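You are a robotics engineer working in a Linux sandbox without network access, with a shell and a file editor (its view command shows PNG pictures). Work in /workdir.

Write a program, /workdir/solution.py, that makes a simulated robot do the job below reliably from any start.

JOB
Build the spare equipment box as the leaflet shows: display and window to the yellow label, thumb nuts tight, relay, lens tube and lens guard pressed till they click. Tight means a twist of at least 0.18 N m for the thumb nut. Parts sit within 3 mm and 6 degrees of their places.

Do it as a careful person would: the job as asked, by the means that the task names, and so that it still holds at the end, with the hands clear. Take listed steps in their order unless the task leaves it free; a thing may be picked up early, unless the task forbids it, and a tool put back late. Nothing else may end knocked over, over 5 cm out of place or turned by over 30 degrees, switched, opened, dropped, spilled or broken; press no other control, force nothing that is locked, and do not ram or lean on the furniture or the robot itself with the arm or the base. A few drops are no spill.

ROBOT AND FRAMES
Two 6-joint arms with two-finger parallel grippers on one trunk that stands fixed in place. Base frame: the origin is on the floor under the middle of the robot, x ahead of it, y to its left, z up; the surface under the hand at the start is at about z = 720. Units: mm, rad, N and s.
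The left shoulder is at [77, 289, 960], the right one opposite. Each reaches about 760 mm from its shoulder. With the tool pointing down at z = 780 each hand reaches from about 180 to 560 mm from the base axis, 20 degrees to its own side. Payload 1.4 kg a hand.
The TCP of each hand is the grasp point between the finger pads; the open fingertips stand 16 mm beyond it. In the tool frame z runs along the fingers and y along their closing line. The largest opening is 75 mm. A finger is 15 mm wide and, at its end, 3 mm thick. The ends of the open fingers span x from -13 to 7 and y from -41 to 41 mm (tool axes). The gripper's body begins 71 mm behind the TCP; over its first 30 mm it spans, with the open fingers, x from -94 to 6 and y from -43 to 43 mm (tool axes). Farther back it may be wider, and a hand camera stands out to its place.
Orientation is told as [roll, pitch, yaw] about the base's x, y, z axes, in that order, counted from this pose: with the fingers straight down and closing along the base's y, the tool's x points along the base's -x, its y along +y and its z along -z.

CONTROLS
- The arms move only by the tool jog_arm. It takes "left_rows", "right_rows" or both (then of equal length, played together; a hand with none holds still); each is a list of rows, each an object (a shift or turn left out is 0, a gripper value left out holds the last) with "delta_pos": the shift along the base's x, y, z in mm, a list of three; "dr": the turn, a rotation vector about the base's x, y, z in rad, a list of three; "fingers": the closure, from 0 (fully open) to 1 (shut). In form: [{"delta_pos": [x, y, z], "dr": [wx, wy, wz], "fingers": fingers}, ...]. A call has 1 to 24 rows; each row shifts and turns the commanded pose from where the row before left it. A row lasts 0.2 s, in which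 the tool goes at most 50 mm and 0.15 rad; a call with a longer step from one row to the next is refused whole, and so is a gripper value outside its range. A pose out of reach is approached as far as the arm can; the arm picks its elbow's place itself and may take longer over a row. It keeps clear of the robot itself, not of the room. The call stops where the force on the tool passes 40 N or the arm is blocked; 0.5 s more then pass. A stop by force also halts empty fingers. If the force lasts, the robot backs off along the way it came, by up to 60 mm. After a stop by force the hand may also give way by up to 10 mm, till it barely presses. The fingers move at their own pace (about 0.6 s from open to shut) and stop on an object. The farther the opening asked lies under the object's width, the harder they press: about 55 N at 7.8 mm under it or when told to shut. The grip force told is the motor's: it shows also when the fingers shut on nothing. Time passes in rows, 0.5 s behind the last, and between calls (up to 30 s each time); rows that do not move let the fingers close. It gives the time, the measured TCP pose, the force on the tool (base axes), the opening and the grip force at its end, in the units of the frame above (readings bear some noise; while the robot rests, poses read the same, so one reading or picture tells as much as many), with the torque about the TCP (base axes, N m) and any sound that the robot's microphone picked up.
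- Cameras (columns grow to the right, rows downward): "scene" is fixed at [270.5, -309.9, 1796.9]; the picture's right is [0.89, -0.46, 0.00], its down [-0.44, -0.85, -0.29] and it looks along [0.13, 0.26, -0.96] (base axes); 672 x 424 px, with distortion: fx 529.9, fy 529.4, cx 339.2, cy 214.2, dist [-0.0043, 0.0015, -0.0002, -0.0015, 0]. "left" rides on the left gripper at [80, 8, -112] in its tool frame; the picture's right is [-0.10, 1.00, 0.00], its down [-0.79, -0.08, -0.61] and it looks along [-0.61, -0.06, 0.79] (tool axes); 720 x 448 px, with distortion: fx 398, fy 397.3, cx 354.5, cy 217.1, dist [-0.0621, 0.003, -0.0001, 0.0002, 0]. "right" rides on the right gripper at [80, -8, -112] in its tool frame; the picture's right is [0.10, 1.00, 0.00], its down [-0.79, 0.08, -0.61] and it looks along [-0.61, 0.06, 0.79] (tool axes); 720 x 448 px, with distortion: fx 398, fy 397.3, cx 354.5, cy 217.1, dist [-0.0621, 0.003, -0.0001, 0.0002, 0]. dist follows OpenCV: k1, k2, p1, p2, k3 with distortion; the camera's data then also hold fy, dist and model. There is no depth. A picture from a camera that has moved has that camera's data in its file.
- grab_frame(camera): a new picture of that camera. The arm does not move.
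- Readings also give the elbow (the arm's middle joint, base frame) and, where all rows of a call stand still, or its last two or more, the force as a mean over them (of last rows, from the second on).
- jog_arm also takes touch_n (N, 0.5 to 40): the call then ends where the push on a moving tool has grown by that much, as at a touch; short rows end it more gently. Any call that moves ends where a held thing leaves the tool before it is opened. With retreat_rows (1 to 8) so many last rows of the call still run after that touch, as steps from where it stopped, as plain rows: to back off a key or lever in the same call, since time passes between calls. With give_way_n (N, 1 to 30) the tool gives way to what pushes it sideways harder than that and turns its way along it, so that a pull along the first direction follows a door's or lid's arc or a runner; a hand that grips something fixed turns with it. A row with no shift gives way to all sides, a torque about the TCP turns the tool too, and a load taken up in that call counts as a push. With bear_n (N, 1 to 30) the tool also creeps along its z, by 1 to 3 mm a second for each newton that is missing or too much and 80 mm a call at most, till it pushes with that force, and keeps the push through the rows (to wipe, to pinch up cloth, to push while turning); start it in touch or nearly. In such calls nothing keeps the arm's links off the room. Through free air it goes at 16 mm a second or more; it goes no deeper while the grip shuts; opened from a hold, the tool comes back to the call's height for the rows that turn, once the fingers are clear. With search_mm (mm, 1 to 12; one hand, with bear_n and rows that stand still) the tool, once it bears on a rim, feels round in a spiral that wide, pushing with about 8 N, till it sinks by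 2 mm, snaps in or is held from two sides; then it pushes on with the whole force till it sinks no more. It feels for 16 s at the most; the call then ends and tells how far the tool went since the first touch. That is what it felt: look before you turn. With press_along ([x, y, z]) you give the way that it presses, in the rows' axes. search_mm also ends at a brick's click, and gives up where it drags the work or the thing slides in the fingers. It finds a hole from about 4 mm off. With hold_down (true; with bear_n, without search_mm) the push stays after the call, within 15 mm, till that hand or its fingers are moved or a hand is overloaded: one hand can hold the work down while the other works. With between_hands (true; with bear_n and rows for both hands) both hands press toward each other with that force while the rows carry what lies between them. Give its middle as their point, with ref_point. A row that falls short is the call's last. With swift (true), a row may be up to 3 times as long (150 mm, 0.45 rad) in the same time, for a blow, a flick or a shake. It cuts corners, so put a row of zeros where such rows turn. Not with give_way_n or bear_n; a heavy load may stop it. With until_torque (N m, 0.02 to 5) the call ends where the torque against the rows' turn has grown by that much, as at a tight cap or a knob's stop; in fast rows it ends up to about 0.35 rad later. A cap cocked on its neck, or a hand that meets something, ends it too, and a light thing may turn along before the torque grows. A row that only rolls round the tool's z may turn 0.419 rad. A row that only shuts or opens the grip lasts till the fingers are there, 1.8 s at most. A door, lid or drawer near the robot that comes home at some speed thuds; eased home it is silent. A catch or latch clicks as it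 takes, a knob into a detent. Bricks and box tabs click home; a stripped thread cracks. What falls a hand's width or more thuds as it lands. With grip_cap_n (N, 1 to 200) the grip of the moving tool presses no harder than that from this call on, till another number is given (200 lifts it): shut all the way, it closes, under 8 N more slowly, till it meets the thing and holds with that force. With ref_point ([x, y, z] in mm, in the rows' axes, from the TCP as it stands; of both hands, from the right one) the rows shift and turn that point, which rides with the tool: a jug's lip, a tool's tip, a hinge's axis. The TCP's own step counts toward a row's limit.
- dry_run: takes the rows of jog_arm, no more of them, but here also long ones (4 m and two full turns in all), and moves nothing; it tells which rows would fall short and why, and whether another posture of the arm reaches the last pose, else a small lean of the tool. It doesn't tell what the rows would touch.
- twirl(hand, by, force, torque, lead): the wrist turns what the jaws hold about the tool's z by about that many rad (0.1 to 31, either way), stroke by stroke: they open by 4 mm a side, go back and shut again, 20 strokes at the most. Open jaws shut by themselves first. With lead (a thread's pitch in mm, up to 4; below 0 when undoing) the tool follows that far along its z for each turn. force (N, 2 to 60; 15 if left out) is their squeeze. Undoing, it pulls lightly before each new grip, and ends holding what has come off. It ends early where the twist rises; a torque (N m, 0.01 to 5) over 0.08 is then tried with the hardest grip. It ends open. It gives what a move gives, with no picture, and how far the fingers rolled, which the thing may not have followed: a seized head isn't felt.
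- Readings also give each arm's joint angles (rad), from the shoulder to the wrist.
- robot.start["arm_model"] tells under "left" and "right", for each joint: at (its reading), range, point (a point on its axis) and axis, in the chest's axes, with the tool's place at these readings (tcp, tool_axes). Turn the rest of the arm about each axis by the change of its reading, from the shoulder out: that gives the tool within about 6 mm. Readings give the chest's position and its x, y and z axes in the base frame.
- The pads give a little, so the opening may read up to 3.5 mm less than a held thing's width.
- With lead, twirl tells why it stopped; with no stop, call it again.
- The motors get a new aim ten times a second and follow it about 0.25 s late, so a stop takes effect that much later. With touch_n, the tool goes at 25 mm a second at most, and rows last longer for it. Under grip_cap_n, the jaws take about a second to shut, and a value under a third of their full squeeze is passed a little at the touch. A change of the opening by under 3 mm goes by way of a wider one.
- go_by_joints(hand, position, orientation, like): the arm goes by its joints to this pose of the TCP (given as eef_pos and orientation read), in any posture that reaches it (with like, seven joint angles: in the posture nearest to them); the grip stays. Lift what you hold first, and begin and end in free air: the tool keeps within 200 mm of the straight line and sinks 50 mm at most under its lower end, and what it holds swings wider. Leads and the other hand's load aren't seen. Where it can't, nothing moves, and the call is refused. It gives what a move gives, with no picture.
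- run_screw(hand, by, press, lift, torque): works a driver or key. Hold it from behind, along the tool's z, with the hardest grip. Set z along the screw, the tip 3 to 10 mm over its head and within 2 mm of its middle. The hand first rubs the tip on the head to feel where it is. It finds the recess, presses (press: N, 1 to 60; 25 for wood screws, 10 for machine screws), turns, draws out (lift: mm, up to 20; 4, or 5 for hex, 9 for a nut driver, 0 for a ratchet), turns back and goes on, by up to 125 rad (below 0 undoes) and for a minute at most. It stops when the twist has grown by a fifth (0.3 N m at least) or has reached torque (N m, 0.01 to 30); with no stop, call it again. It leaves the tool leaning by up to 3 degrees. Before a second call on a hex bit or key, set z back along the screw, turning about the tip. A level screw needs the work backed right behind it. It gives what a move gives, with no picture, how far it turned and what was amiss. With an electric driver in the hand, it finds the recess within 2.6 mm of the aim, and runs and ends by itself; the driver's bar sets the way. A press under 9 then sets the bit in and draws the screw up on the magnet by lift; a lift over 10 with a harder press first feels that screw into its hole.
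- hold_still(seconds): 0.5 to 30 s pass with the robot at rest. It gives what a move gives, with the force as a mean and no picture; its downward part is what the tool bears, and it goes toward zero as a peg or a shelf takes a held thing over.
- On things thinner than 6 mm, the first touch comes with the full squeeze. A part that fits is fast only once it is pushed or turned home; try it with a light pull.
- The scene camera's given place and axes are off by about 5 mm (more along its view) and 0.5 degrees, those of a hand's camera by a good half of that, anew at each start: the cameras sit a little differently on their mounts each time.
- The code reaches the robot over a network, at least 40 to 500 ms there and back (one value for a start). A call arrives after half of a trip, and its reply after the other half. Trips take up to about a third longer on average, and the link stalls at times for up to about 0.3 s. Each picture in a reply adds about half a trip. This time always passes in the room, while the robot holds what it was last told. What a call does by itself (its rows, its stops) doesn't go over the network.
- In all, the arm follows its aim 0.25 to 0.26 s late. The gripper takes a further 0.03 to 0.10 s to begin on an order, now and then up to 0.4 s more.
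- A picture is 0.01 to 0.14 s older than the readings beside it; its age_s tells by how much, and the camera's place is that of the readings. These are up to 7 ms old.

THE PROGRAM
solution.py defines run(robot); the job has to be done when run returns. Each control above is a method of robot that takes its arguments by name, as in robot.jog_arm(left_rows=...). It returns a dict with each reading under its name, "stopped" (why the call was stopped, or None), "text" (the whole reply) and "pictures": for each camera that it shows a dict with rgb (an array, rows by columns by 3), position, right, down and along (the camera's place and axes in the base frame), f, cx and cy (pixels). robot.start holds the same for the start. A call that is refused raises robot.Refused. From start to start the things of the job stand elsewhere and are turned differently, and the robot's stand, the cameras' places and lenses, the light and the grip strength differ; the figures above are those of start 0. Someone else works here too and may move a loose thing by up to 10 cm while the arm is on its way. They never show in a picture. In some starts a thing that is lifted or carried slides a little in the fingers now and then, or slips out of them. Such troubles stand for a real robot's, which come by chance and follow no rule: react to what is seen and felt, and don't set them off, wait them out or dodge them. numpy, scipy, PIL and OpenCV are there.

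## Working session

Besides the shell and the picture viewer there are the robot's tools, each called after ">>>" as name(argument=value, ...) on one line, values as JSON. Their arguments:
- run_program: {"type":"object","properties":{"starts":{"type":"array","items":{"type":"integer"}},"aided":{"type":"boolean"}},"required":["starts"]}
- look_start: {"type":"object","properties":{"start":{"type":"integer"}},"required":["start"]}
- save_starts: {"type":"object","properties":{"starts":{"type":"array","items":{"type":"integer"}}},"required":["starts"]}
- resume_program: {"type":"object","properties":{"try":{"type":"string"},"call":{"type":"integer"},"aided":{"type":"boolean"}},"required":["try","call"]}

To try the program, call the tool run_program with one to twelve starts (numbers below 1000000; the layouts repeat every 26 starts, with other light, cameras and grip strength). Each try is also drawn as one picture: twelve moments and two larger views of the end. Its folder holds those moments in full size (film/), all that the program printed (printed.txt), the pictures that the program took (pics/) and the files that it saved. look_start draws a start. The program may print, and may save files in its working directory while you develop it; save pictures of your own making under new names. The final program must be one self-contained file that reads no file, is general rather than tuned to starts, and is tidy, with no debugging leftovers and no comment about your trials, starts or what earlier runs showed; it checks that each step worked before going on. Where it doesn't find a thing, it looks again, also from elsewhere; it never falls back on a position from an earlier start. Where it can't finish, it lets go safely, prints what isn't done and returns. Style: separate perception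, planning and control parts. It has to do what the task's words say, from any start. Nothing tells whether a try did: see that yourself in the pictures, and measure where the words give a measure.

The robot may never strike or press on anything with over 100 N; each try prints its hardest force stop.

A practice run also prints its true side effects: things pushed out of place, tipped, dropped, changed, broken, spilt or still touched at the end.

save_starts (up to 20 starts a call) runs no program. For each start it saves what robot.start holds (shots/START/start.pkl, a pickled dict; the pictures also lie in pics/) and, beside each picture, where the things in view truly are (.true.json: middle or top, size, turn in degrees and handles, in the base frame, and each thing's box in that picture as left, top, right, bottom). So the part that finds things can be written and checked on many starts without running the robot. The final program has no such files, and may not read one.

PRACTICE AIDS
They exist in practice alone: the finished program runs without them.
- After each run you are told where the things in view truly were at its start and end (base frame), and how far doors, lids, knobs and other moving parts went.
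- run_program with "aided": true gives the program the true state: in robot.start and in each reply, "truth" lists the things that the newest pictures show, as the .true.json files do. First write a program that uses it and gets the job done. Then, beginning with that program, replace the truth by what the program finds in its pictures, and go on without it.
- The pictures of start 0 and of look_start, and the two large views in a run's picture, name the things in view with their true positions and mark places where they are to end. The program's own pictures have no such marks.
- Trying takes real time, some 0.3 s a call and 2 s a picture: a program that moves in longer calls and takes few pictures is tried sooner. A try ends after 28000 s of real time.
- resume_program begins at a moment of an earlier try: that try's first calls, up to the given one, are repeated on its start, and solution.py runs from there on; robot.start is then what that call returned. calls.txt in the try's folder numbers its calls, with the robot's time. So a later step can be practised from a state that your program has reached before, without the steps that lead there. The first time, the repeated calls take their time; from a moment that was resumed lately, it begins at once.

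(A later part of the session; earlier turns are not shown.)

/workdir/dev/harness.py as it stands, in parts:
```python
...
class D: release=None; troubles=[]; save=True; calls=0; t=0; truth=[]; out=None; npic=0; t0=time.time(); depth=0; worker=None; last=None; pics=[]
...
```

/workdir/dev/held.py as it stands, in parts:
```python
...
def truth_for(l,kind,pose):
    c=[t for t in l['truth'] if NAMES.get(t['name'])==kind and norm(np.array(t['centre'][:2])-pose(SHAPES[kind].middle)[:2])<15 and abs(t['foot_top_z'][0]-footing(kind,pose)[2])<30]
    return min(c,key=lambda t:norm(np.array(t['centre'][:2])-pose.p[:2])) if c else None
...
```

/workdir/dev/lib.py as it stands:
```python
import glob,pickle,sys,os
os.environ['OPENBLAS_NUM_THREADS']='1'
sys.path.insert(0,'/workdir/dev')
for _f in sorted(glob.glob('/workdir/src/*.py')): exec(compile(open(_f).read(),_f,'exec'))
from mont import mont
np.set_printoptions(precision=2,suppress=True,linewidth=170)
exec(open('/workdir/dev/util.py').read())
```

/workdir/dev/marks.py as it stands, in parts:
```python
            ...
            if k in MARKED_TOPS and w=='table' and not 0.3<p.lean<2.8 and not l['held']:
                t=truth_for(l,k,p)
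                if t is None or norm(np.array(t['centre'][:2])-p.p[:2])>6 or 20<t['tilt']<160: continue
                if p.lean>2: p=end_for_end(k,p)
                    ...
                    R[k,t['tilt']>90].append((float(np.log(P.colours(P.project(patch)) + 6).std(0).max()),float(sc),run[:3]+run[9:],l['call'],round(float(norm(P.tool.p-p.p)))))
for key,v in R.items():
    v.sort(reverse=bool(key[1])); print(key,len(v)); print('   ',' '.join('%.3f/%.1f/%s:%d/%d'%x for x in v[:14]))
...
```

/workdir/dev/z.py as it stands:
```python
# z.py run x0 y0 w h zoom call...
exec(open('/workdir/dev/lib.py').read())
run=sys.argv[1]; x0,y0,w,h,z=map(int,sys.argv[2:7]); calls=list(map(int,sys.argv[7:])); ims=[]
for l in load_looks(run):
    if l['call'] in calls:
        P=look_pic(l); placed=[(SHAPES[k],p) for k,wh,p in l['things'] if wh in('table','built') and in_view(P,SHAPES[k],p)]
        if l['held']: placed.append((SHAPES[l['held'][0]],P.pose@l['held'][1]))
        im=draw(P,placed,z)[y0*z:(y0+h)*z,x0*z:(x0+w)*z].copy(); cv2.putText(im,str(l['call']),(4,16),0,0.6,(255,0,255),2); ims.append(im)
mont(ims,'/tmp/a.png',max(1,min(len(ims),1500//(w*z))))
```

```bash
cd /workdir; python - <<'EOF'
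s=open('dev/marks.py').read()
s=s.replace("t=truth_for(l,k,p)\n","t=truth_for(l,k,p) if k=='cell' else dict(centre=p.p,tilt=180*(run=='033_start103' and 346<l['call']<414))\n                if k=='cell': continue\n")
s=s.replace("v[:14]","v[:22]")
open('/tmp/m2.py','w').write(s)
EOF
python /tmp/m2.py
```

```text
('relay', False) 197
    0.007/1.0/03390:143/200 0.010/1.2/03390:137/197 0.013/1.2/03390:135/199 0.016/1.2/03390:139/198 0.016/2.1/03265:382/81 0.020/2.1/03265:316/81 0.021/1.1/03265:241/199 0.022/2.3/03265:364/61 0.023/1.1/03265:434/196 0.024/1.2/03269:272/197 0.024/1.2/03265:369/198 0.027/3.0/03265:386/23 0.027/1.2/03265:303/196 0.027/2.5/03265:384/52 0.027/2.5/03265:318/51 0.028/3.0/03265:388/22 0.028/1.2/03265:311/198 0.029/1.2/03265:431/197 0.029/1.2/03269:274/195 0.029/1.2/03265:307/196 0.030/1.1/03265:373/197 0.031/3.0/03265:322/22
  near 102 0.016/2.1/03265:382/81 0.020/2.1/03265:316/81 0.022/2.3/03265:364/61 0.027/3.0/03265:386/23 0.027/2.5/03265:384/52 0.027/2.5/03265:318/51 0.028/3.0/03265:388/22 0.031/3.0/03265:322/22 0.032/3.0/03265:320/23 0.033/2.4/03265:298/58
('relay', True) 12
    0.160/2.1/033103:392/31 0.112/2.2/033103:359/30 0.042/2.1/033103:390/31 0.038/2.1/033103:355/50 0.035/2.2/033103:357/30 0.030/2.0/033103:388/53 0.029/2.0/033103:400/60 0.027/2.0/033103:384/64 0.025/1.9/033103:386/79 0.023/1.9/033103:353/84 0.019/1.2/033103:404/200 0.018/1.2/033103:402/197
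  near 10 0.160/2.1/033103:392/31 0.112/2.2/033103:359/30 0.042/2.1/033103:390/31 0.038/2.1/033103:355/50 0.035/2.2/033103:357/30 0.030/2.0/033103:388/53 0.029/2.0/033103:400/60 0.027/2.0/033103:384/64 0.025/1.9/033103:386/79 0.023/1.9/033103:353/84
```

```bash
cd /workdir; python - <<'EOF'
s=open('/tmp/m2.py').read()
s=s.replace("for key,v in R.items():","""D=collections.defaultdict(list)
for key,v in R.items():
    for x in v: D[x[2]].append(x)
for r,v in sorted(D.items()): print(r,' '.join('%d:%.2f/%.1f'%(x[3],x[0],x[1]) for x in sorted(v,key=lambda x:x[3])))
for key,v in []:""")
open('/tmp/m3.py','w').write(s)
EOF
python /tmp/m3.py | cut -c1-420
```

```text
03052 339:0.17/1.9 341:0.19/2.1 343:0.21/2.2 345:0.23/2.2
03056 350:0.15/1.3 352:0.13/1.2 365:0.15/1.2 370:0.39/2.0 372:0.36/2.2 374:0.35/2.4 376:0.36/2.5
03057 151:0.27/1.1 153:0.25/1.0 165:0.27/2.6
03058 98:0.19/1.2 367:0.20/1.9 369:0.24/2.2 371:0.26/2.3 373:0.28/2.3
03060 119:0.23/1.2 515:0.16/1.2 595:0.17/1.3 757:0.16/1.2 837:0.15/1.2
03265 102:0.20/1.3 108:0.20/1.2 112:0.09/1.0 121:0.23/2.0 123:0.26/2.3 125:0.29/2.4 127:0.30/2.4 184:0.07/1.2 186:0.06/1.2 188:0.23/1.2 237:0.20/1.2 241:0.02/1.1 245:0.05/1.2 247:0.16/1.2 298:0.03/2.4 303:0.03/1.2 307:0.03/1.2 311:0.03/1.2 316:0.02/2.1 318:0.03/2.5 320:0.03/3.0 322:0.03/3.0 364:0.02/2.3 369:0.02/1.2 373:0.03/1.1 377:0.03/1.2 382:0.02/2.1 384:0.03/2.5 386:0.03/3.0 388:0.03/3.0 428:0.04/2.4 431:0.03/1.
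03266 66:0.27/1.5 68:0.25/1.4 70:0.26/1.4 146:0.22/1.5 148:0.18/1.3
03267 190:0.30/1.5 192:0.27/1.3 194:0.22/1.0
03268 66:0.21/1.2 80:0.17/1.1 189:0.18/1.0
03269 220:0.14/2.0 222:0.15/2.3 224:0.18/2.4 226:0.20/2.4 272:0.02/1.2 274:0.03/1.2
03270 64:0.19/1.3
03277 228:0.35/1.0 242:0.33/1.1 246:0.30/1.2 248:0.31/1.1 250:0.35/1.1 262:0.32/1.1 266:0.19/1.1 268:0.34/1.2 322:0.22/1.1
03285 286:0.14/2.0 288:0.05/2.2 291:0.04/1.1 293:0.04/1.1 366:0.08/1.3 368:0.21/1.0
03287 184:0.16/1.6 186:0.17/1.6 188:0.16/1.5 190:0.18/1.5
033103 110:0.16/1.1 337:0.19/1.9 339:0.20/2.1 341:0.22/2.2 343:0.24/2.2 353:0.02/1.9 355:0.04/2.1 357:0.03/2.2 359:0.11/2.2 384:0.03/2.0 386:0.02/1.9 388:0.03/2.0 390:0.04/2.1 392:0.16/2.1 400:0.03/2.0 402:0.02/1.2 404:0.02/1.2 444:0.14/1.2 446:0.12/1.2 448:0.18/1.9 450:0.19/2.1 452:0.21/2.2 454:0.21/2.2
033107 462:0.21/2.0 464:0.21/2.2 466:0.24/2.4 468:0.24/2.4
033111 94:0.17/1.1 127:0.16/1.5 410:0.21/1.8 412:0.17/1.8 414:0.19/1.9 416:0.23/2.0 418:0.23/2.0 434:0.17/1.9 436:0.19/2.1 438:0.20/2.3 440:0.19/2.2
03379 89:0.29/1.1 120:0.12/1.2 243:0.09/1.1 287:0.22/2.0 289:0.23/2.3 291:0.26/2.4 293:0.30/2.4
03380 146:0.09/1.9 164:0.19/1.1 177:0.15/1.4 213:0.30/1.3 367:0.18/2.0 369:0.20/2.2 371:0.24/2.4 373:0.28/2.4
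03389 100:0.28/1.6 102:0.35/1.7 104:0.35/1.7 106:0.36/1.7 114:0.27/1.4 286:0.22/2.0 288:0.20/2.3 290:0.21/2.5 292:0.31/2.4 300:0.19/2.2 382:0.32/2.0 384:0.29/2.2 386:0.30/2.4 388:0.31/2.4
03390 112:0.27/1.3 135:0.01/1.2 137:0.01/1.2 139:0.02/1.2 143:0.01/1.0 158:0.10/1.1 189:0.29/1.1 271:0.27/1.2 277:0.29/1.2 351:0.19/2.0 353:0.25/2.3 355:0.35/2.5 357:0.38/2.5
03391 64:0.26/1.3 70:0.26/1.2 114:0.27/2.1 116:0.29/2.4 118:0.34/2.6 120:0.35/2.6 129:0.15/2.3 179:0.32/2.0 181:0.32/2.1 183:0.36/2.2 185:0.36/2.2 347:0.13/2.1 349:0.16/2.4 351:0.17/2.5 353:0.19/2.5
03392 391:0.24/1.5 393:0.20/1.3 395:0.15/1.0 405:0.18/1.4 407:0.26/2.0 409:0.26/2.3 411:0.27/2.4 413:0.28/2.4
03393 397:0.20/1.5 399:0.17/1.2 411:0.16/1.3 416:0.34/2.0 418:0.33/2.2 420:0.33/2.4 422:0.36/2.4
03397 373:0.25/2.0 375:0.30/2.3 377:0.32/2.6 379:0.33/2.6
```

```bash
cd /workdir; python dev/crops.py 033_start90:relay:110:190 033_start80:relay:146:146 032_start85:relay:286:293 033_start79:relay:243:243 032_start65:relay:184:190; grep -n "seek\|adopt\|TROUBLE" runs/033_start90/log.txt | head
```

```text
199:[124 221s]   seek bracket#0 50
207:[129 234s]    adopt bracket#0 P([342.   26.5 720. ] y-127) [pic pic]
212:[131 242s]  seek relay#7
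229:[143 288s]   adopt relay#7 P([405.9 158.5 720. ] y29) [pic pic pic pic]
246:[156 327s]   seek bracket#0 50
254:[161 339s]    adopt bracket#0 P([333.1  14.3 720. ] y58) [pic pic]
```

View /tmp/a.png

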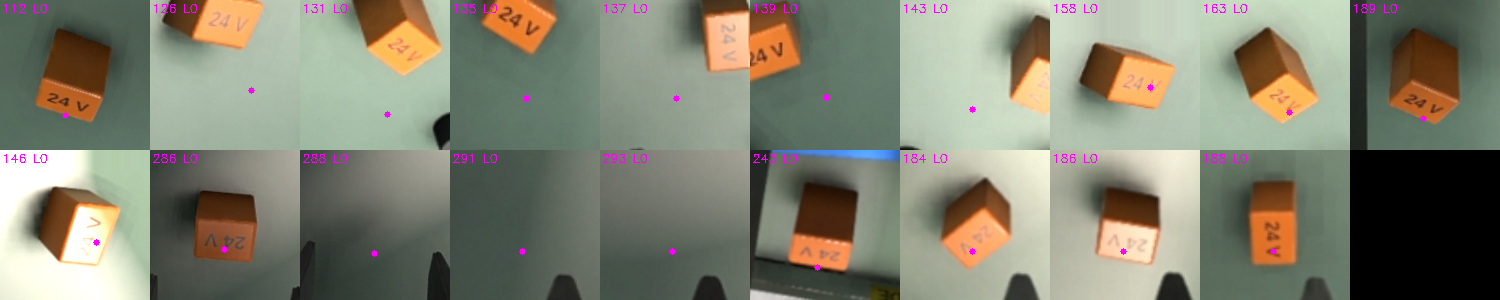

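```bash
cd /workdir; f(){ echo "=== $1"; awk -F'[][ ]' -v A=$2 -v B=$3 '$2>=A && $2<=B' runs/033_start$1/log.txt | grep -v 'park' | cut -c1-220; }; f 79 553 575; f 92 652 700 | grep -v '~ jog'; f 93 628 645 | grep -v '~ jog'
```

```text
=== 79
[553 911s]     look tube#10:0.86/50 bracket#0:0.34/28[-0.1 -0.8] guard#20:0.92/64 nut#16:0.69/46[-28.1  95.3] | low:  tool [357.7  32.1 836.3]
[553 911s]     held P([349.1  14.8 767.8] y-25) true [349.0, 15.0] [768.0, 838.0] yaw -25.0 tilt 0 [([349.0, 15.0], -25.0)]
[553 911s]   sink right Seat(hood (0.0, 0.0, 38.9))
[554 914s]      ~ jog_a r 5 [ -0.    0.2 -12. ]  at [358.5, 32.4, 830.8] F [0.3, 0.0, 5.8] M [-0.13, -0.16, -0.04] op 13.7  
[555 914s]      look tube#10:0.80/65 bracket#0:0.36/41[-0.  -0.7] guard#20:0.92/66 nut#16:0.68/46[-28.1  95.3] | low:  tool [357.8  32.7 827.2]
[555 914s]      held P([349.1  15.8 758.6] y-25) true [349.0, 16.0] [759.0, 829.0] yaw -25.0 tilt 0 [([349.0, 15.0], -25.0)]
[555 914s]    -> True
[555 914s]  push_home right Seat(hood (0.0, 0.0, 38.9))
[556 916s]     ~ jog_a r 2 [0. 0. 0.]  at [358.3, 32.3, 829.8] F [-0.5, -0.8, 2.1] M [-0.03, 0.03, -0.05] op 24.5  
[557 917s]    ~ jog_a r 3 [-0.2 -0.1 30. ]  at [357.6, 32.9, 855.7] F [-0.2, -1.6, -1.7] M [0.01, -0.02, 0.04] op 24.5  
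[558 917s]    look tube#10:0.86/55 hood#15:0.28/160[-0.  -1.4] bracket#0:0.51/26[-0.1 -0.8] guard#20:0.91/63 | low:  tool [357.5  32.6 851.4]
[558 917s]  TROUBLE the hood does not show on its seat
[559 918s]   ~ jog_a r 2 [-0.2  0.1 14.1]  at [356.3, 32.2, 870.5] F [0.4, -0.4, -1.8] M [0.02, -0.03, -0.01] op 24.5  
[559 918s] fit Seat(hood (0.0, 0.0, 38.9))
[559 918s]  seek hood#15
[560 924s]      ~ jog_a r 24 [-126.4 -518.6  111.9]  at [231.0, -486.6, 984.8] F [2.3, -2.7, 2.0] M [-0.01, 0.03, 0.01] op 24.5  
[561 925s]      ~ jog_a r 3 [-17.7  -5.7  -0.2]  at [212.7, -490.7, 983.4] F [2.1, -1.7, 0.5] M [0.04, 0.01, 0.0] op 24.5  
[562 930s]     ~ jog_a l 21 [  94.5 -451.3  -28.9]  at [309.9, 44.2, 955.4] F [1.7, -2.0, 0.4] M [-0.05, -0.02, 0.03] op 0.2  
[564 930s]     look tube#10:0.31/45 relay#7:0.05/44 sleeve#11:0.16/62[-0.5 -1.1] sleeve#14:0.13/59[ 0.2 -0.8] | low: plate#5:0.17/279 gauge#6:0.08/80 cell#8:0.07/39 drier#9:0.28/31 sleeve#12:0.31/51 tool [307.5  42.1 951
[565 936s]      ~ jog_a l 21 [-94.8 452.2  27.6]  at [217.4, 497.7, 983.4] F [1.4, 1.5, 1.1] M [-0.01, 0.0, -0.02] op 0.2  
[566 942s]     ~ jog_a r 23 [101.7 474.4 -27.9]  at [313.8, -16.9, 954.3] F [4.9, 5.1, 0.9] M [-0.03, 0.06, -0.03] op 0.3  
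[568 942s]     look tube#10:0.58/56 gauge#6:0.03/92[-0.  0.] sleeve#14:0.09/59[ 0.2 -0.8] plate#5:0.10/290[-0.6 -0.1] | low: relay#7:0.02/38 cell#8:0.15/20 drier#9:0.07/29 sleeve#11:0.06/57 sleeve#12:0.08/53 sleeve#13:0.
[569 975s]      ~ jog_a r 23 [-101.  -475.7   27.4]  at [213.0, -492.7, 983.2] F [2.2, -1.1, 0.0] M [-0.01, -0.01, -0.03] op 0.3  
[570 981s]     ~ jog_a l 23 [  86.7 -495.   -29.4]  at [302.8, 2.6, 952.0] F [-2.4, 2.5, -2.4] M [-0.04, 0.03, -0.01] op 0.2  
[571 981s]     look tube#10:0.62/56 sleeve#14:0.10/65[ 0.2 -0.7] gauge#6:0.01/88[-0.   0.1] relay#7:0.00/45 | low: plate#5:0.28/321 cell#8:0.20/39 drier#9:0.05/29 sleeve#11:0.06/59 sleeve#12:0.07/22 sleeve#13:0.17/52 too
[572 1015s]     ~ jog_a l 20 [45.  62.7  1.8]  at [347.2, 64.8, 953.8] F [1.2, -1.0, -0.3] M [-0.01, -0.01, 0.02] op 0.2  
[574 1015s]     look tube#10:0.66/28 relay#7:0.02/45 cell#8:0.03/42[-0.1 -0.6] sleeve#11:0.18/60[-0.5 -1. ] | low: plate#5:0.09/295 gauge#6:0.05/81 drier#9:0.05/32 sleeve#12:0.20/57 sleeve#13:0.15/53 sleeve#14:0.13/57 to
[575 1051s]      ~ jog_a l 24 [-110.4  421.9   28.1]  at [237.6, 487.7, 982.1] F [2.2, 1.0, 1.4] M [0.01, 0.0, 0.01] op 0.2  
=== 92
[654 1082s]      look hood#15:0.60/199[-1.3 -1.2] nut#19:0.63/64[ 159.5 -253.9] | low:  tool [ 515.5 -207.6  818.3]
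[654 1082s]   -> M(hood#15 G(right w15 t0 h102 o35 c0.7 at[ 516. -207.  789.] ) -> P([334.1  12.9 758.9] y-159) h21)
[654 1082s]  pick hood#15 G(right w15 t0 h102 o35 c0.7 at[ 516. -207.  789.] )
[656 1087s]     look hood#15:0.28/204[-1.8 -1.1] guard#20:0.87/67 nut#16:0.77/54[ 0.3 -1.3] sleeve#11:0.81/26[ 0.9 -0.6] | low:  tool [ 516.9 -207.   839.4]
[656 1087s]   TROUBLE the hood is not where it was
[656 1087s] fit Seat(hood (0.0, 0.0, 38.9))
[656 1087s]  seek hood#15
[658 1092s]     look nut#17:0.64/53[70.2 52. ] sleeve#14:0.86/53[ 1.4 -1.3] relay#7:0.68/24 cell#8:0.10/1[ 1.4 -0.5] | low:  tool [ 444.8 -211.9  910.8]
[660 1096s]     look guard#20:0.96/7 nut#16:0.81/51[ 0.3 -1.3] nut#19:0.78/12[ 159.5 -253.9] nut#17:0.81/49[ 0.2 -1.1] | low:  tool [ 465.1 -251.3  912.7]
[660 1096s]   adopt hood#15 P([ 495.9 -212.1  720. ] y-78) [pic pic]
[660 1096s]    face hood#15 [pic pic]
[660 1096s]  bring Seat(hood (0.0, 0.0, 38.9))
[660 1096s]   -> M(hood#15 G(right w15 t0 h102 o35 c0.7 at[ 517. -207.  789.] ) -> P([334.1  12.8 758.9] y-159) h21)
[660 1096s]  pick hood#15 G(right w15 t0 h102 o35 c0.7 at[ 517. -207.  789.] )
[662 1114s]     look hood#15:0.45/171[-0.2 -1.1] guard#20:0.89/70 nut#16:0.79/54[ 0.3 -1.3] sleeve#11:0.84/15[ 0.9 -0.7] | low:  tool [ 516.8 -210.7  839.4]
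[664 1116s]     look hood#15:0.44/182[-0.3 -1.1] guard#20:0.87/74 nut#16:0.75/59[ 0.2 -1.3] sleeve#11:0.86/8[ 0.9 -0.8] | low:  tool [ 516.6 -208.1  807.3]
[666 1118s]     look hood#15:0.41/193[-0.3 -1.2] guard#20:0.89/68 nut#16:0.74/61[ 0.2 -1.3] damper#1:0.74/7[ 0.5 -1. ] | low:  tool [ 516.5 -207.3  788.1]
[668 1120s]     look hood#15:0.48/151[-0. -2.] guard#20:0.85/76 nut#16:0.76/61[ 0.2 -1.3] damper#1:0.60/7[ 0.5 -1. ] | low:  tool [ 516.2 -207.5  787.1]
[672 1129s]    look nut#17:0.79/58[ 0.3 -1.3] nut#16:0.73/17[ 0.2 -1.3] | low:  tool [341.9  -2.8 865.9]
[672 1129s]    held P([334.5  14.3 799.1] y-158) true [334.0, 15.0] [798.0, 868.0] yaw -158.0 tilt 0 [([333.0, 14.0], -159.0)]
[672 1129s]  enter right Seat(hood (0.0, 0.0, 38.9))
[674 1132s]     look nut#17:0.77/61[ 0.3 -1.3] nut#16:0.82/39[ 0.2 -1.3] | low:  tool [340.5  -4.3 845.2]
[674 1132s]     held P([333.5  12.8 778.5] y-159) true [333.0, 14.0] [777.0, 848.0] yaw -159.0 tilt 0 [([333.0, 14.0], -159.0)]
[676 1135s]     look tube#10:0.61/52 bracket#0:0.44/22[ 1.1 -1.2] nut#17:0.75/62[ 0.2 -1.4] nut#16:0.78/42[ 0.3 -1.3] | low:  tool [342.8  -5.7 833.1]
[676 1135s]     held P([335.7  11.  766. ] y-159) true [334.0, 13.0] [767.0, 837.0] yaw -159.0 tilt 0 [([333.0, 14.0], -159.0)]
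[676 1135s]   sink right Seat(hood (0.0, 0.0, 38.9))
[678 1138s]      look tube#10:0.63/67 bracket#0:0.57/28[ 1.  -1.2] nut#17:0.77/63[ 0.2 -1.5] nut#16:0.77/45[ 0.3 -1.3] | low:  tool [342.7  -5.6 825.1]
[678 1138s]      held P([335.7  10.8 757.9] y-159) true [334.0, 13.0] [759.0, 829.0] yaw -159.0 tilt 0 [([333.0, 14.0], -159.0)]
[678 1138s]    -> True
[678 1138s]  push_home right Seat(hood (0.0, 0.0, 38.9))
[681 1141s]    look tube#10:0.59/58 hood#15:0.28/160[ 0.4 -0.3] bracket#0:0.47/20[ 0.9 -1. ] nut#17:0.78/60[ 0.2 -1.5] | low:  tool [343.   -5.1 850.1]
[681 1141s]  TROUBLE the hood does not show on its seat
[682 1143s] fit Seat(hood (0.0, 0.0, 38.9))
[682 1143s]  seek hood#15
[685 1145s]     look tube#10:0.43/35 drier#9:0.00/35[ 1.  -0.6] sleeve#11:0.08/65[ 0.7 -0.6] cell#8:0.14/41[ 1.2 -0.5] | low: plate#5:0.11/309 gauge#6:0.00/81 relay#7:0.04/45 sleeve#13:0.19/59 sleeve#14:0.10/49 tool [296
[689 1157s]     look tube#10:0.59/56 sleeve#13:0.15/60[ 0.9 -0.8] gauge#6:0.08/90[ 1.7 -0.6] plate#5:0.14/308[ 0.7 -0.4] | low: relay#7:0.05/40 cell#8:0.28/19 drier#9:0.04/31 sleeve#11:0.05/55 sleeve#12:0.13/56 sleeve#14
[694 1200s]     look tube#10:0.61/33 drier#9:0.02/33[ 0.9 -0.6] cell#8:0.15/42[ 1.2 -0.4] sleeve#11:0.16/59[ 0.7 -0.6] | low: plate#5:0.08/283 gauge#6:0.02/72 relay#7:0.04/45 sleeve#12:0.14/54 sleeve#13:0.13/56 sleeve#14
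[697 1235s]     look tube#10:0.58/56 sleeve#13:0.08/65[ 0.9 -0.8] gauge#6:0.00/87[ 1.7 -0.6] drier#9:0.05/33[ 0.9 -0.6] | low: plate#5:0.14/298 relay#7:0.21/43 cell#8:0.19/39 sleeve#11:0.13/58 sleeve#12:0.10/50 sleeve#14
=== 93
[630 990s]      look hood#15:0.43/210[ 3.4 -2. ] nut#18:0.58/59[ 0.  -0.3] | low:  tool [ 505.5 -322.8  825. ]
[630 990s]   -> M(hood#15 G(right w44 t0 h85 o64 c1.1 at[ 510. -323.  789.] ) -> P([300.3 -77.6 758.9] y-84) h6)
[630 990s]  pick hood#15 G(right w44 t0 h85 o64 c1.1 at[ 510. -323.  789.] )
[632 996s]     look hood#15:0.12/188[ 3.4 -2. ] nut#18:0.78/58[ 0.  -0.3] sleeve#14:0.70/49[0.7 0.8] damper#2:0.83/11[0.2 1.3] | low:  tool [ 510.7 -323.   838.6]
[632 996s]   TROUBLE the hood is not where it was
[632 996s] fit Seat(hood (0.0, 0.0, 38.9))
[632 996s]  seek hood#15
[634 1001s]     look nut#17:0.75/53[133.1 114.9] nut#19:0.55/48[ -31.7 -162. ] nut#18:0.70/47[ 0.  -0.3] guard#20:0.88/44 | low:  tool [ 461.4 -330.5  910.9]
[636 1004s]     look nut#19:0.70/51[ -31.7 -162. ] sleeve#13:0.87/49[-0.2  0.5] damper#4:0.93/10[-0.2  0.3] drier#9:0.71/13[0.4 0.5] | low:  tool [ 469.  -374.3  911.8]
[636 1004s]   adopt hood#15 P([ 504.1 -342.9  720. ] y-6) [pic pic]
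[636 1004s]    face hood#15 [pic pic]
[636 1004s]  bring Seat(hood (0.0, 0.0, 38.9))
[636 1004s]   -> M(hood#15 G(right w44 t0 h84 o64 c1.1 at[ 506. -321.  789.] ) -> P([300.2 -77.9 758.9] y-84) h6)
[636 1004s]  pick hood#15 G(right w44 t0 h84 o64 c1.1 at[ 506. -321.  789.] )
[638 1023s]     look hood#15:0.55/192[-0.9  0.2] nut#18:0.76/58[ 0.  -0.3] sleeve#14:0.73/49[0.7 0.6] damper#2:0.86/11[0.2 1. ] | low:  tool [ 506.5 -323.1  837.8]
[640 1025s]     look hood#15:0.57/210[-0.9  0.2] nut#18:0.74/47[ 0.  -0.3] sleeve#13:0.42/7[-0.1  0.3] drier#9:0.61/6[0.5 0.3] | low:  tool [ 506.9 -321.3  808.8]
[642 1027s]     look hood#15:0.60/218[-0.9  0.2] nut#18:0.73/36[ 0.  -0.2] sleeve#13:0.93/1[-0.1  0.3] drier#9:0.32/4[0.5 0.3] | low:  tool [ 506.3 -321.4  788.9]
[644 1029s]     look hood#15:0.61/190[-0.4  0.1] nut#18:0.76/62[ 0.  -0.2] sleeve#13:0.57/9[-0.1  0.2] damper#4:0.95/5[-0.1  0.1] | low:  tool [ 505.7 -321.4  788.4]
```

```bash
cd /workdir; python dev/z.py 033_start79 0 0 720 448 1 558 ; cp /tmp/a.png /tmp/a1.png; python dev/z.py 033_start93 0 0 720 448 1 632 640; cp /tmp/a.png /tmp/a2.png;  python dev/z.py 033_start92 0 0 720 448 1 656 681; python -c "
import cv2,numpy as np
a,b,c=[cv2.imread(f'/tmp/{n}.png') for n in ('a1','a2','a')]
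a=np.hstack([a,0*a]); cv2.imwrite('/tmp/a.png',np.vstack([a,b,c]))"
```

```text
(no output)
```

View /tmp/a.png

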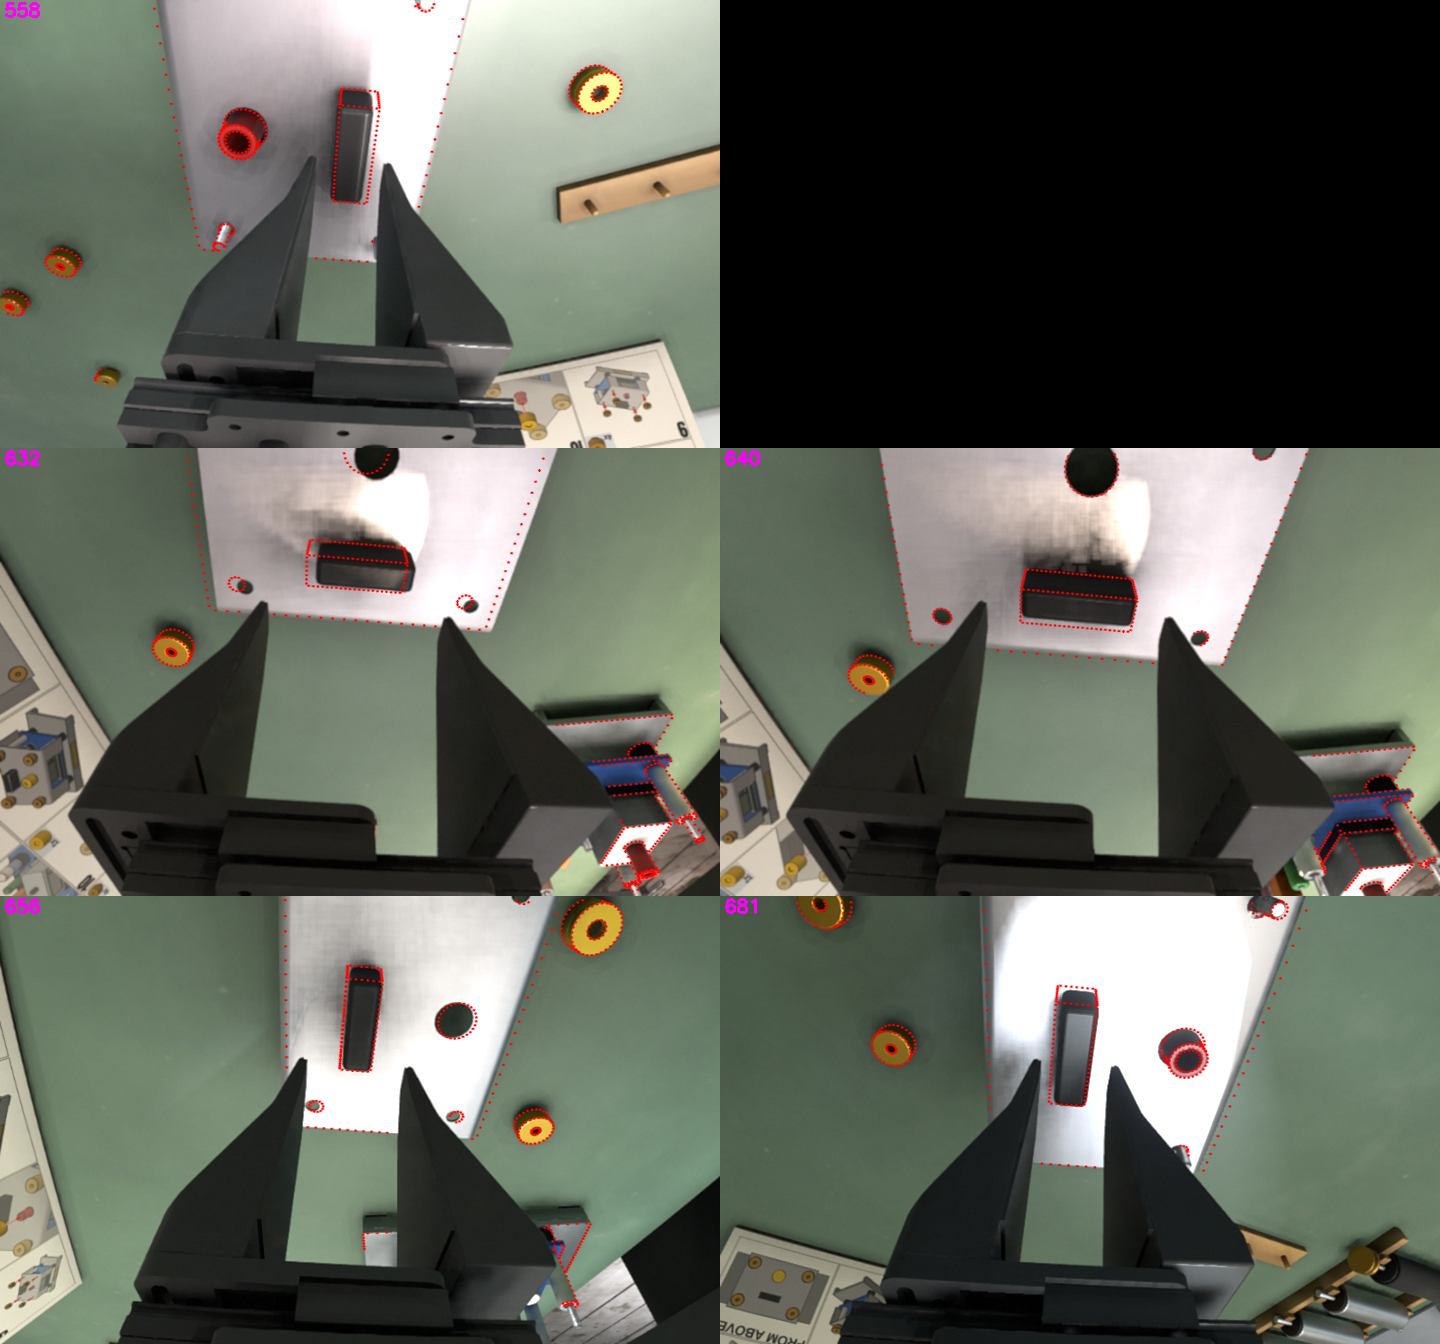

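```bash
cd /workdir; f(){ echo "=== $1"; awk -F'[][ ]' -v A=$2 -v B=$3 '$2>=A && $2<=B' runs/033_start$1/log.txt | grep -v 'park' | cut -c1-330; }; f 80 150 168; f 107 176 196; cat src/m_drag.py
```

```text
=== 80
[150 255s]     look bracket#0:0.78/283[1.3 0.4] hood#15:0.77/41[ 1.1 -0.4] cell#8:0.83/52[1.5 0.4] sleeve#12:0.33/3[1.9 0.4] | low:  tool [571.5 -84.7 841.9]
[151 258s]     ~ jog_a r 7 [  0.2   0.8 -77.7]  at [572.2, -73.3, 780.8] F [-0.6, -0.9, 2.5] M [0.01, 0.02, -0.03] op 24.7  
[152 260s]     ~ jog_a r 2 [0. 0. 0.] {'grip_cap_n': np.int64(18)} at [572.1, -73.8, 779.6] F [-0.9, -0.8, 0.4] M [0.12, 0.06, 0.02] op 5.6  
[153 266s]     ~ jog_a r 24 [-220.9   81.    -2.6]  at [365.3, 5.9, 780.3] F [6.9, -1.8, 1.0] M [0.43, 0.27, 0.0] op 6.6  
[154 269s]     ~ jog_a r 12 [-112.7   40.6    0.3]  at [255.0, 49.6, 779.8] F [9.4, -0.7, 3.2] M [0.26, 0.69, -0.05] op 6.5  
[155 270s]     ~ jog_a r 4 [-16.4  -1.3   0. ]  at [250.5, 50.3, 780.0] F [10.1, -1.7, 2.8] M [0.49, 0.78, -0.05] op 6.5  right hand out of reach, approached as far as the arm can: row 3 (row 3: the arm would meet the robot's body; short by 4.0 mm and 0.0 rad)
[156 270s]     ~ jog_a r 1 [0. 0. 0.]  at [250.5, 50.3, 780.0] F [8.8, -1.1, 1.8] M [0.49, 0.78, -0.06] op 6.5  
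[157 272s]     ~ jog_a r 2 [0. 0. 0.] {'grip_cap_n': np.int64(200)} at [240.8, 48.5, 777.1] F [0.8, -4.3, 0.7] M [0.11, -0.02, -0.05] op 25.5  
[158 272s]     ~ jog_a r 8 [-9.6 -2.9 86.3]  at [240.7, 48.4, 778.0] F [6.4, 3.0, -3.2] M [0.1, 0.08, 0.02] op 25.6  right hand out of reach, approached as far as the arm can: row 1 (row 1: the arm would meet the robot's body; short by 5.0 mm and 0.0 rad)
[158 272s]   TROUBLE the right hand did not get to its place: out of reach
[159 275s]   ~ jog_a r 10 [  0.1  -1.3 107.4]  at [234.5, 46.6, 883.0] F [-0.6, 0.3, -1.5] M [0.04, -0.03, 0.03] op 25.6  
[159 275s] draw_bracket
[159 275s] CHECKPOINT drawn real 1001s cpu 115s pics 62
[159 275s] fit Seat(damper (-58.0, 40.0, 20.0))
[159 275s]  bring Seat(damper (-58.0, 40.0, 20.0))
[159 275s]   -> M(damper#4 G(left w20 t0 h-116 o40 c0.4 at[ 327. -100.  740.] ) -> P([339.4 -49.6 740. ] y137) h-21)
[159 275s]  pick damper#4 G(left w20 t0 h-116 o40 c0.4 at[ 327. -100.  740.] )
[160 285s]      ~ jog_a r 24 [   0.3 -547.2   92.3]  at [234.7, -500.7, 974.7] F [-0.4, -0.5, -2.9] M [0.01, -0.04, 0.06] op 25.6  
[161 286s]      ~ jog_a r 4 [-31.1 -14.    3.7]  at [202.8, -515.3, 979.4] F [0.9, -0.9, 0.5] M [-0.03, 0.01, 0.04] op 25.6  
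[162 292s]     ~ jog_a l 24 [ 135.5 -416.3  -49. ]  at [359.8, 67.2, 937.4] F [1.6, -1.0, 0.7] M [0.02, 0.01, 0.03] op 39.6  
[163 295s]     ~ jog_a l 12 [ -33.2 -149.3 -150.6]  at [327.8, -83.0, 786.1] F [4.5, -7.5, -1.1] M [0.07, 0.02, 0.04] op 39.6  
[164 295s]     look damper#4:0.11/76[3.5 0.8] relay#7:0.71/84 damper#3:0.89/51[ 1.  -0.3] bracket#0:0.04/89[-9.5 13.2] | low:  tool [326.3 -99.5 784.9]
[164 295s]   TROUBLE the damper is not where it was
[164 295s] fit Seat(damper (-58.0, 40.0, 20.0))
[164 295s]  seek damper#4
[165 301s]      ~ jog_a l 24 [ 16.9 465.2 188.3]  at [344.6, 382.9, 974.4] F [5.3, 2.0, 1.2] M [0.02, 0.0, -0.04] op 39.6  
[166 304s]      ~ jog_a l 12 [-118.1  100.2   10.7]  at [226.7, 482.8, 985.4] F [1.2, 1.2, 1.0] M [0.0, 0.03, 0.02] op 39.6  
[167 308s]     ~ jog_a r 18 [ 73.7 407.1 -65.3]  at [276.7, -107.7, 914.7] F [0.2, 0.2, 0.7] M [0.02, 0.03, 0.0] op 0.3  
[168 308s]     look relay#7:0.70/22 damper#3:0.87/49[ 1.  -0.3] sleeve#13:0.80/18[ 0.9 -0.9] bracket#0:0.05/215[-9.5 13.2] | low:  tool [ 282.8 -122.3  912.6]
=== 107
[176 310s]     look bracket#0:0.70/275[-0.2 -1.3] sleeve#14:0.80/63[ 0.3 -1.2] tube#10:0.66/14 sleeve#11:0.82/6[ 1.6 -0.7] | low:  tool [558.1   3.3 842.2]
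[177 312s]     ~ jog_a r 7 [  0.2  -0.5 -78.1]  at [560.1, 6.7, 772.1] F [0.8, 0.4, 1.7] M [-0.01, 0.03, -0.05] op 25.0  
[178 315s]     ~ jog_a r 2 [0. 0. 0.] {'grip_cap_n': np.int64(18)} at [559.9, 6.6, 771.6] F [-3.3, -1.6, 0.2] M [-0.07, -0.11, 0.0] op 5.4  
[179 321s]     ~ jog_a r 24 [-239.3   -4.2    0.3]  at [336.1, 3.1, 775.9] F [7.6, -0.8, -4.9] M [0.44, 0.31, -0.08] op 6.3  
[180 322s]     ~ jog_a r 6 [-59.9  -1.2   0.4]  at [275.9, 2.6, 776.9] F [9.5, 1.4, -4.7] M [0.07, 0.36, -0.12] op 5.2  
[181 324s]     ~ jog_a r 4 [-15.4  -1.5   0. ]  at [262.5, 0.3, 776.5] F [7.4, 1.7, -2.3] M [0.05, 0.27, -0.1] op 5.2  right hand out of reach, approached as far as the arm can: row 4 (row 4: the arm would meet the robot's body; short by 3.0 mm and 0.0 rad)
[182 325s]     ~ jog_a r 1 [-0. -0.  0.]  at [262.5, 0.3, 776.5] F [6.8, 1.4, -2.9] M [0.1, 0.25, -0.09] op 5.2  
[183 326s]     ~ jog_a r 2 [0. 0. 0.] {'grip_cap_n': np.int64(200)} at [249.5, -2.1, 773.6] F [-0.4, -1.4, 0.6] M [0.01, -0.06, 0.01] op 24.9  
[184 327s]     ~ jog_a r 8 [-12.3  -3.6  86.3]  at [248.5, -2.9, 775.2] F [0.8, 0.7, -1.0] M [-0.02, -0.06, -0.02] op 24.9  right hand out of reach, approached as far as the arm can: row 1 (row 1: the arm would meet the robot's body; short by 4.0 mm and 0.0 rad)
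[184 327s]   TROUBLE the right hand did not get to its place: out of reach
[185 328s]   ~ jog_a r 10 [  0.9  -1.3 105.6]  at [248.5, -2.7, 776.4] F [0.5, 0.9, -2.7] M [0.0, -0.05, 0.0] op 24.9  right hand out of reach, approached as far as the arm can: row 1 (row 1: the arm would meet the robot's body; short by 3.0 mm and 0.0 rad)
[186 330s]   ~ jog_a r 10 [  0.9  -1.3 104.4]  at [248.0, -2.3, 880.3] F [-0.2, 0.0, -0.5] M [0.04, -0.01, 0.0] op 24.9  
[186 330s] draw_bracket
[186 330s] CHECKPOINT drawn real 1076s cpu 129s pics 71
[186 330s] fit Seat(damper (-58.0, 40.0, 20.0))
[186 330s]  bring Seat(damper (-58.0, 40.0, 20.0))
[186 330s]   -> M(damper#2 G(left w20 t0 h-25 o40 c0.0 at[453. 117. 740.] ) -> P([398.6 -17.5 740. ] y-149) h17)
[186 330s]  pick damper#2 G(left w20 t0 h-25 o40 c0.0 at[453. 117. 740.] )
[187 339s]      ~ jog_a r 24 [ -33.6 -499.2  102.3]  at [214.5, -503.3, 983.6] F [-0.4, 1.5, -0.9] M [-0.03, 0.04, 0.0] op 24.9  
[188 345s]     ~ jog_a l 24 [ 240.1 -379.9 -179.2]  at [449.8, 113.4, 808.7] F [5.8, -2.1, -2.0] M [0.04, 0.04, 0.06] op 40.1  
[189 346s]     ~ jog_a l 1 [  1.1  -0.7 -17.1]  at [452.1, 113.7, 792.3] F [-1.2, -0.3, 0.2] M [0.02, 0.02, 0.02] op 40.1  
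[190 346s]     look damper#2:0.83/76[ 1.2 -0.8] damper#1:0.65/62[ 0.7 -0.4] sleeve#11:0.77/93[ 1.6 -0.7] bracket#0:0.11/106[-19.7   1.5] | low:  tool [451.9 114.9 790.3]
[191 347s]     ~ jog_a l 3 [  0.1   0.9 -34.1]  at [454.1, 114.6, 754.9] F [-1.3, -0.5, 1.1] M [0.01, 0.03, 0.02] op 40.1  
[192 347s]     look damper#2:0.78/84[ 1.2 -0.8] damper#1:0.68/87[ 0.7 -0.3] sleeve#11:0.88/47[ 1.7 -0.7] bracket#0:0.10/56[-19.7   1.5] | low:  tool [453.7 115.1 753.1]
[193 349s]     ~ jog_a l 2 [ -0.7   1.6 -14.1]  at [451.1, 117.6, 740.5] F [4.3, -1.9, -2.1] M [0.01, 0.04, 0.0] op 40.1  
[194 349s]     look damper#2:0.70/88[ 1.2 -0.8] damper#1:0.71/93[ 0.7 -0.3] sleeve#11:0.87/38[ 1.7 -0.7] bracket#0:0.03/34[-19.7   1.5] | low:  tool [450.4 118.4 738.2]
[195 351s]     ~ jog_a l 2 [0. 0. 0.]  at [451.5, 117.8, 739.6] F [-3.3, 0.7, 0.2] M [0.0, 0.02, 0.01] op 18.8  
[196 351s]     look damper#2:0.65/46[ 0.7 -0.5] damper#1:0.71/93[ 0.6 -0.3] sleeve#11:0.87/38[ 1.7 -0.7] bracket#0:0.04/33[-19.7   1.5] | low:  tool [451.1 118.4 737.9]
# ======================================================================================
# Planning: drawing the bracket within reach
# ======================================================================================

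NEAREST_STUD = 230.0
FRICTION_RADIUS = 72.0
DRAG_GRID = Grid((260, -420), (580, 420), 16).points.reshape(-1, 2)


@dataclass
class Drag:
    """A straight pull at one stud: the bracket's poses and the grips on the way, and the parts in the way."""
    poses: list
    grips: list
    blockers: set
    cost: float


def swept(poses):
    """The hulls that the bracket needs free on its way through these poses, and round the last one."""
    corners = [pose(SHAPES["bracket"].hulls[0] * (1.2, 1.35, 1)) for pose in poses]
    return [np.vstack(pair) for pair in zip(corners, corners[1:])] + [poses[-1](SHAPES["bracket"].hulls[0] * (1.2, 1.9, 1))]


def dragged(pose, stud, target, steps):
    """The bracket's poses while a stud is pulled straight to target; its middle trails behind."""
    arm = pose.R @ (*stud, 0)
    start = (pose.p + arm)[:2]
    way, shares = target - start, np.linspace(0, 1, steps)
    course, length = np.arctan2(way[1], way[0]), norm(arm)
    lag = wrap(np.arctan2(arm[1], arm[0]) - course)
    lags = 2 * np.arctan(np.tan(lag / 2) * np.exp(-shares * norm(way) * length / (FRICTION_RADIUS ** 2 + length ** 2)))
    middles = start + np.outer(shares, way) - length * np.column_stack([np.cos(course + lags), np.sin(course + lags)])
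    return [upright(x, y, pose.p[2], pose.yaw + a - lag) for (x, y), a in zip(middles, lags)] if abs(lag) < 1.7 else []


def site_cost(pose, parts, spare=0.0):
    """For each part, about how many extra moves it takes with the bracket here, and the cost of seats out of reach.

    parts holds each part's place and radius. The studs leave the fingers only two headings at the relay's seat."""
    points = pose([(x, y, 0) for x, y in [*STUDS, GAUGE_SEAT, (0, HOOD_HANDLE_Y), RELAY_SEAT]])[:, :2]
    bases = np.array([ARM_BASE[side][:2] for side in SIDES])
    beyond = np.linalg.norm(points[:, None] - bases, axis=-1) - UPRIGHT_REACH + spare
    able = beyond[4:].max(0) <= max(beyond[4:].max(0).min(), 0)
    distance = np.linalg.norm(parts[:, None, :2] - bases[able], axis=-1).min(1)
    moves = np.where(distance < 490, 0, np.where(distance < 620, 1, np.where(parts[:, 2] > 60, 5, 1.5)))
    roll = min(abs(wrap(pose.yaw + heading - polar_of(side, points[-1])[0]))
               for side in itertools.compress(SIDES, able) for heading in (0, -np.pi / 2))
    short = max(beyond.min(1).max(), NEAREST_STUD + spare - points[:, 0].min(), 50 * (roll - 1.7) + spare)
    return moves, (50 + short if short > 0 else 0) + 2 * (not able.all())


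def sweep_blockers(poses, points, owners):
    """The owners of the points that the bracket comes nearer to than it is, and nearer than is safe."""
    base, hit = SHAPES["bracket"].solids[0], np.zeros(len(points), bool)
    gaps = [base.distance(pose.inv()(points) * (1, 1, 0) + 10 * UP) for pose in poses]
    for pose, gap in zip(poses, gaps):
        hit |= gap < np.minimum(4 + 0.2 * norm(pose.p - poses[0].p), 18).clip(max=gaps[0] - 1)
    return set(owners[hit])


def drag_grips(belief, room, bracket, hold, poses):
    """The best grips, all with one tilt, that keep a stud in hand along these poses."""
    def grip(side, tilt, pose, turn, rise=90.0):
        heading = polar_of(side, pose((*hold.at, 0)))[0] + turn
        return make_grip(belief, room, bracket, pose, side, hold, heading, tilt, grip_tool(hold, pose, heading, tilt), PICK_GAPS[:1], rise)

    def best_turn(side, tilt, pose):
        grips = {turn: grip(side, tilt, pose, turn) for turn in HEADINGS[2:-2]}
        return min((turn for turn in grips if grips[turn]), key=lambda turn: grips[turn].cost, default=None)

    for tilt, side in itertools.product(TILTS[:8], sorted(SIDES, key=lambda side: polar_of(side, poses[0].p)[1])):
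        first = best_turn(side, tilt, poses[0])
        last = None if first is None else best_turn(side, tilt, poses[-1])
        if last is not None:
            grips = [grip(side, tilt, pose, turn, 0.0) for pose, turn in zip(poses, np.linspace(first, last, len(poses)))]
            if all(grips) and grips[0].cost < 3 * tilt + 1.5 + 10 * len(grips[0].blockers):
                return grips
    return None


def hemmed_in(belief, clutter, site):
    """The small parts that could not be taken with ease any more once the box stands at this pose."""
    room = Room(clutter, {belief.of_kind("bracket")[0]: site, belief.of_kind("hood")[0]: site.raised(HOOD_SEAT_Z)})
    near = [thing for thing in belief.standing() if thing.where == "table" and not is_large(thing.kind)
            and norm((belief.pose(thing).p - site.p)[:2]) < 170]
    return {thing for thing in near if not best_by_key(grips_at(belief, room, thing, belief.pose(thing), gaps=PICK_GAPS[:2]))}


def plan_drag(belief, room, bracket):
    """The pull that saves the most work, or None if the bracket is best left where it is."""
    loose = [thing for thing in belief.standing() if thing.where == "table" and thing is not bracket]
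    parts = np.array([(*belief.pose(thing).p[:2], thing.shape.radius) for thing in loose]).reshape(-1, 3)
    outlines = [belief.pose(thing)(thing.shape.edges(1e4 * UP, 8.0)[0]) for thing in loose] + [room.clutter.rim()]
    owners = np.repeat(np.array(loose + [FIXED], object), [len(outline) for outline in outlines])
    points, pose = np.vstack(outlines), belief.pose(bracket)
    pulls = []
    for hold, target in itertools.product(HOLDS["bracket"], DRAG_GRID - (40, 0)):
        ends = dragged(pose, hold.at, target, 2)
        if ends and (room.clutter.bare[floor_cells(ends[1](0.85 * bracket.shape.hulls[0]))]).all():
            moves, cost = site_cost(ends[1], parts, spare=10.0)
            pulls.append((cost + 1.5 + norm(ends[1].p - pose.p) / 200, moves, hold, target))
    pulls.sort(key=lambda pull: pull[0] + pull[1].sum())
    moves, cost = site_cost(pose, parts)
    drags = [Drag([], [], set(), cost + moves.sum())]
    for cost, moves, hold, target in pulls:
        if cost + moves.sum() > drags[-1].cost:
            break
        poses = dragged(pose, hold.at, target, int(norm(target - pose((*hold.at, 0))[:2]) / 20) + 2)
        blockers = sweep_blockers(poses, points, owners)
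        cost += sum(max(n, 4 if is_large(thing.kind) else 1.2) if thing in blockers else n for thing, n in zip(loose, moves))
        grips = FIXED not in blockers and cost < drags[-1].cost - 0.3 and drag_grips(belief, room, bracket, hold, poses)
        if grips:
            drags.append(Drag(poses, grips, blockers.union(*(grip.blockers for grip in grips)), cost))
    return drags[-1] if drags[-1].poses else None
```

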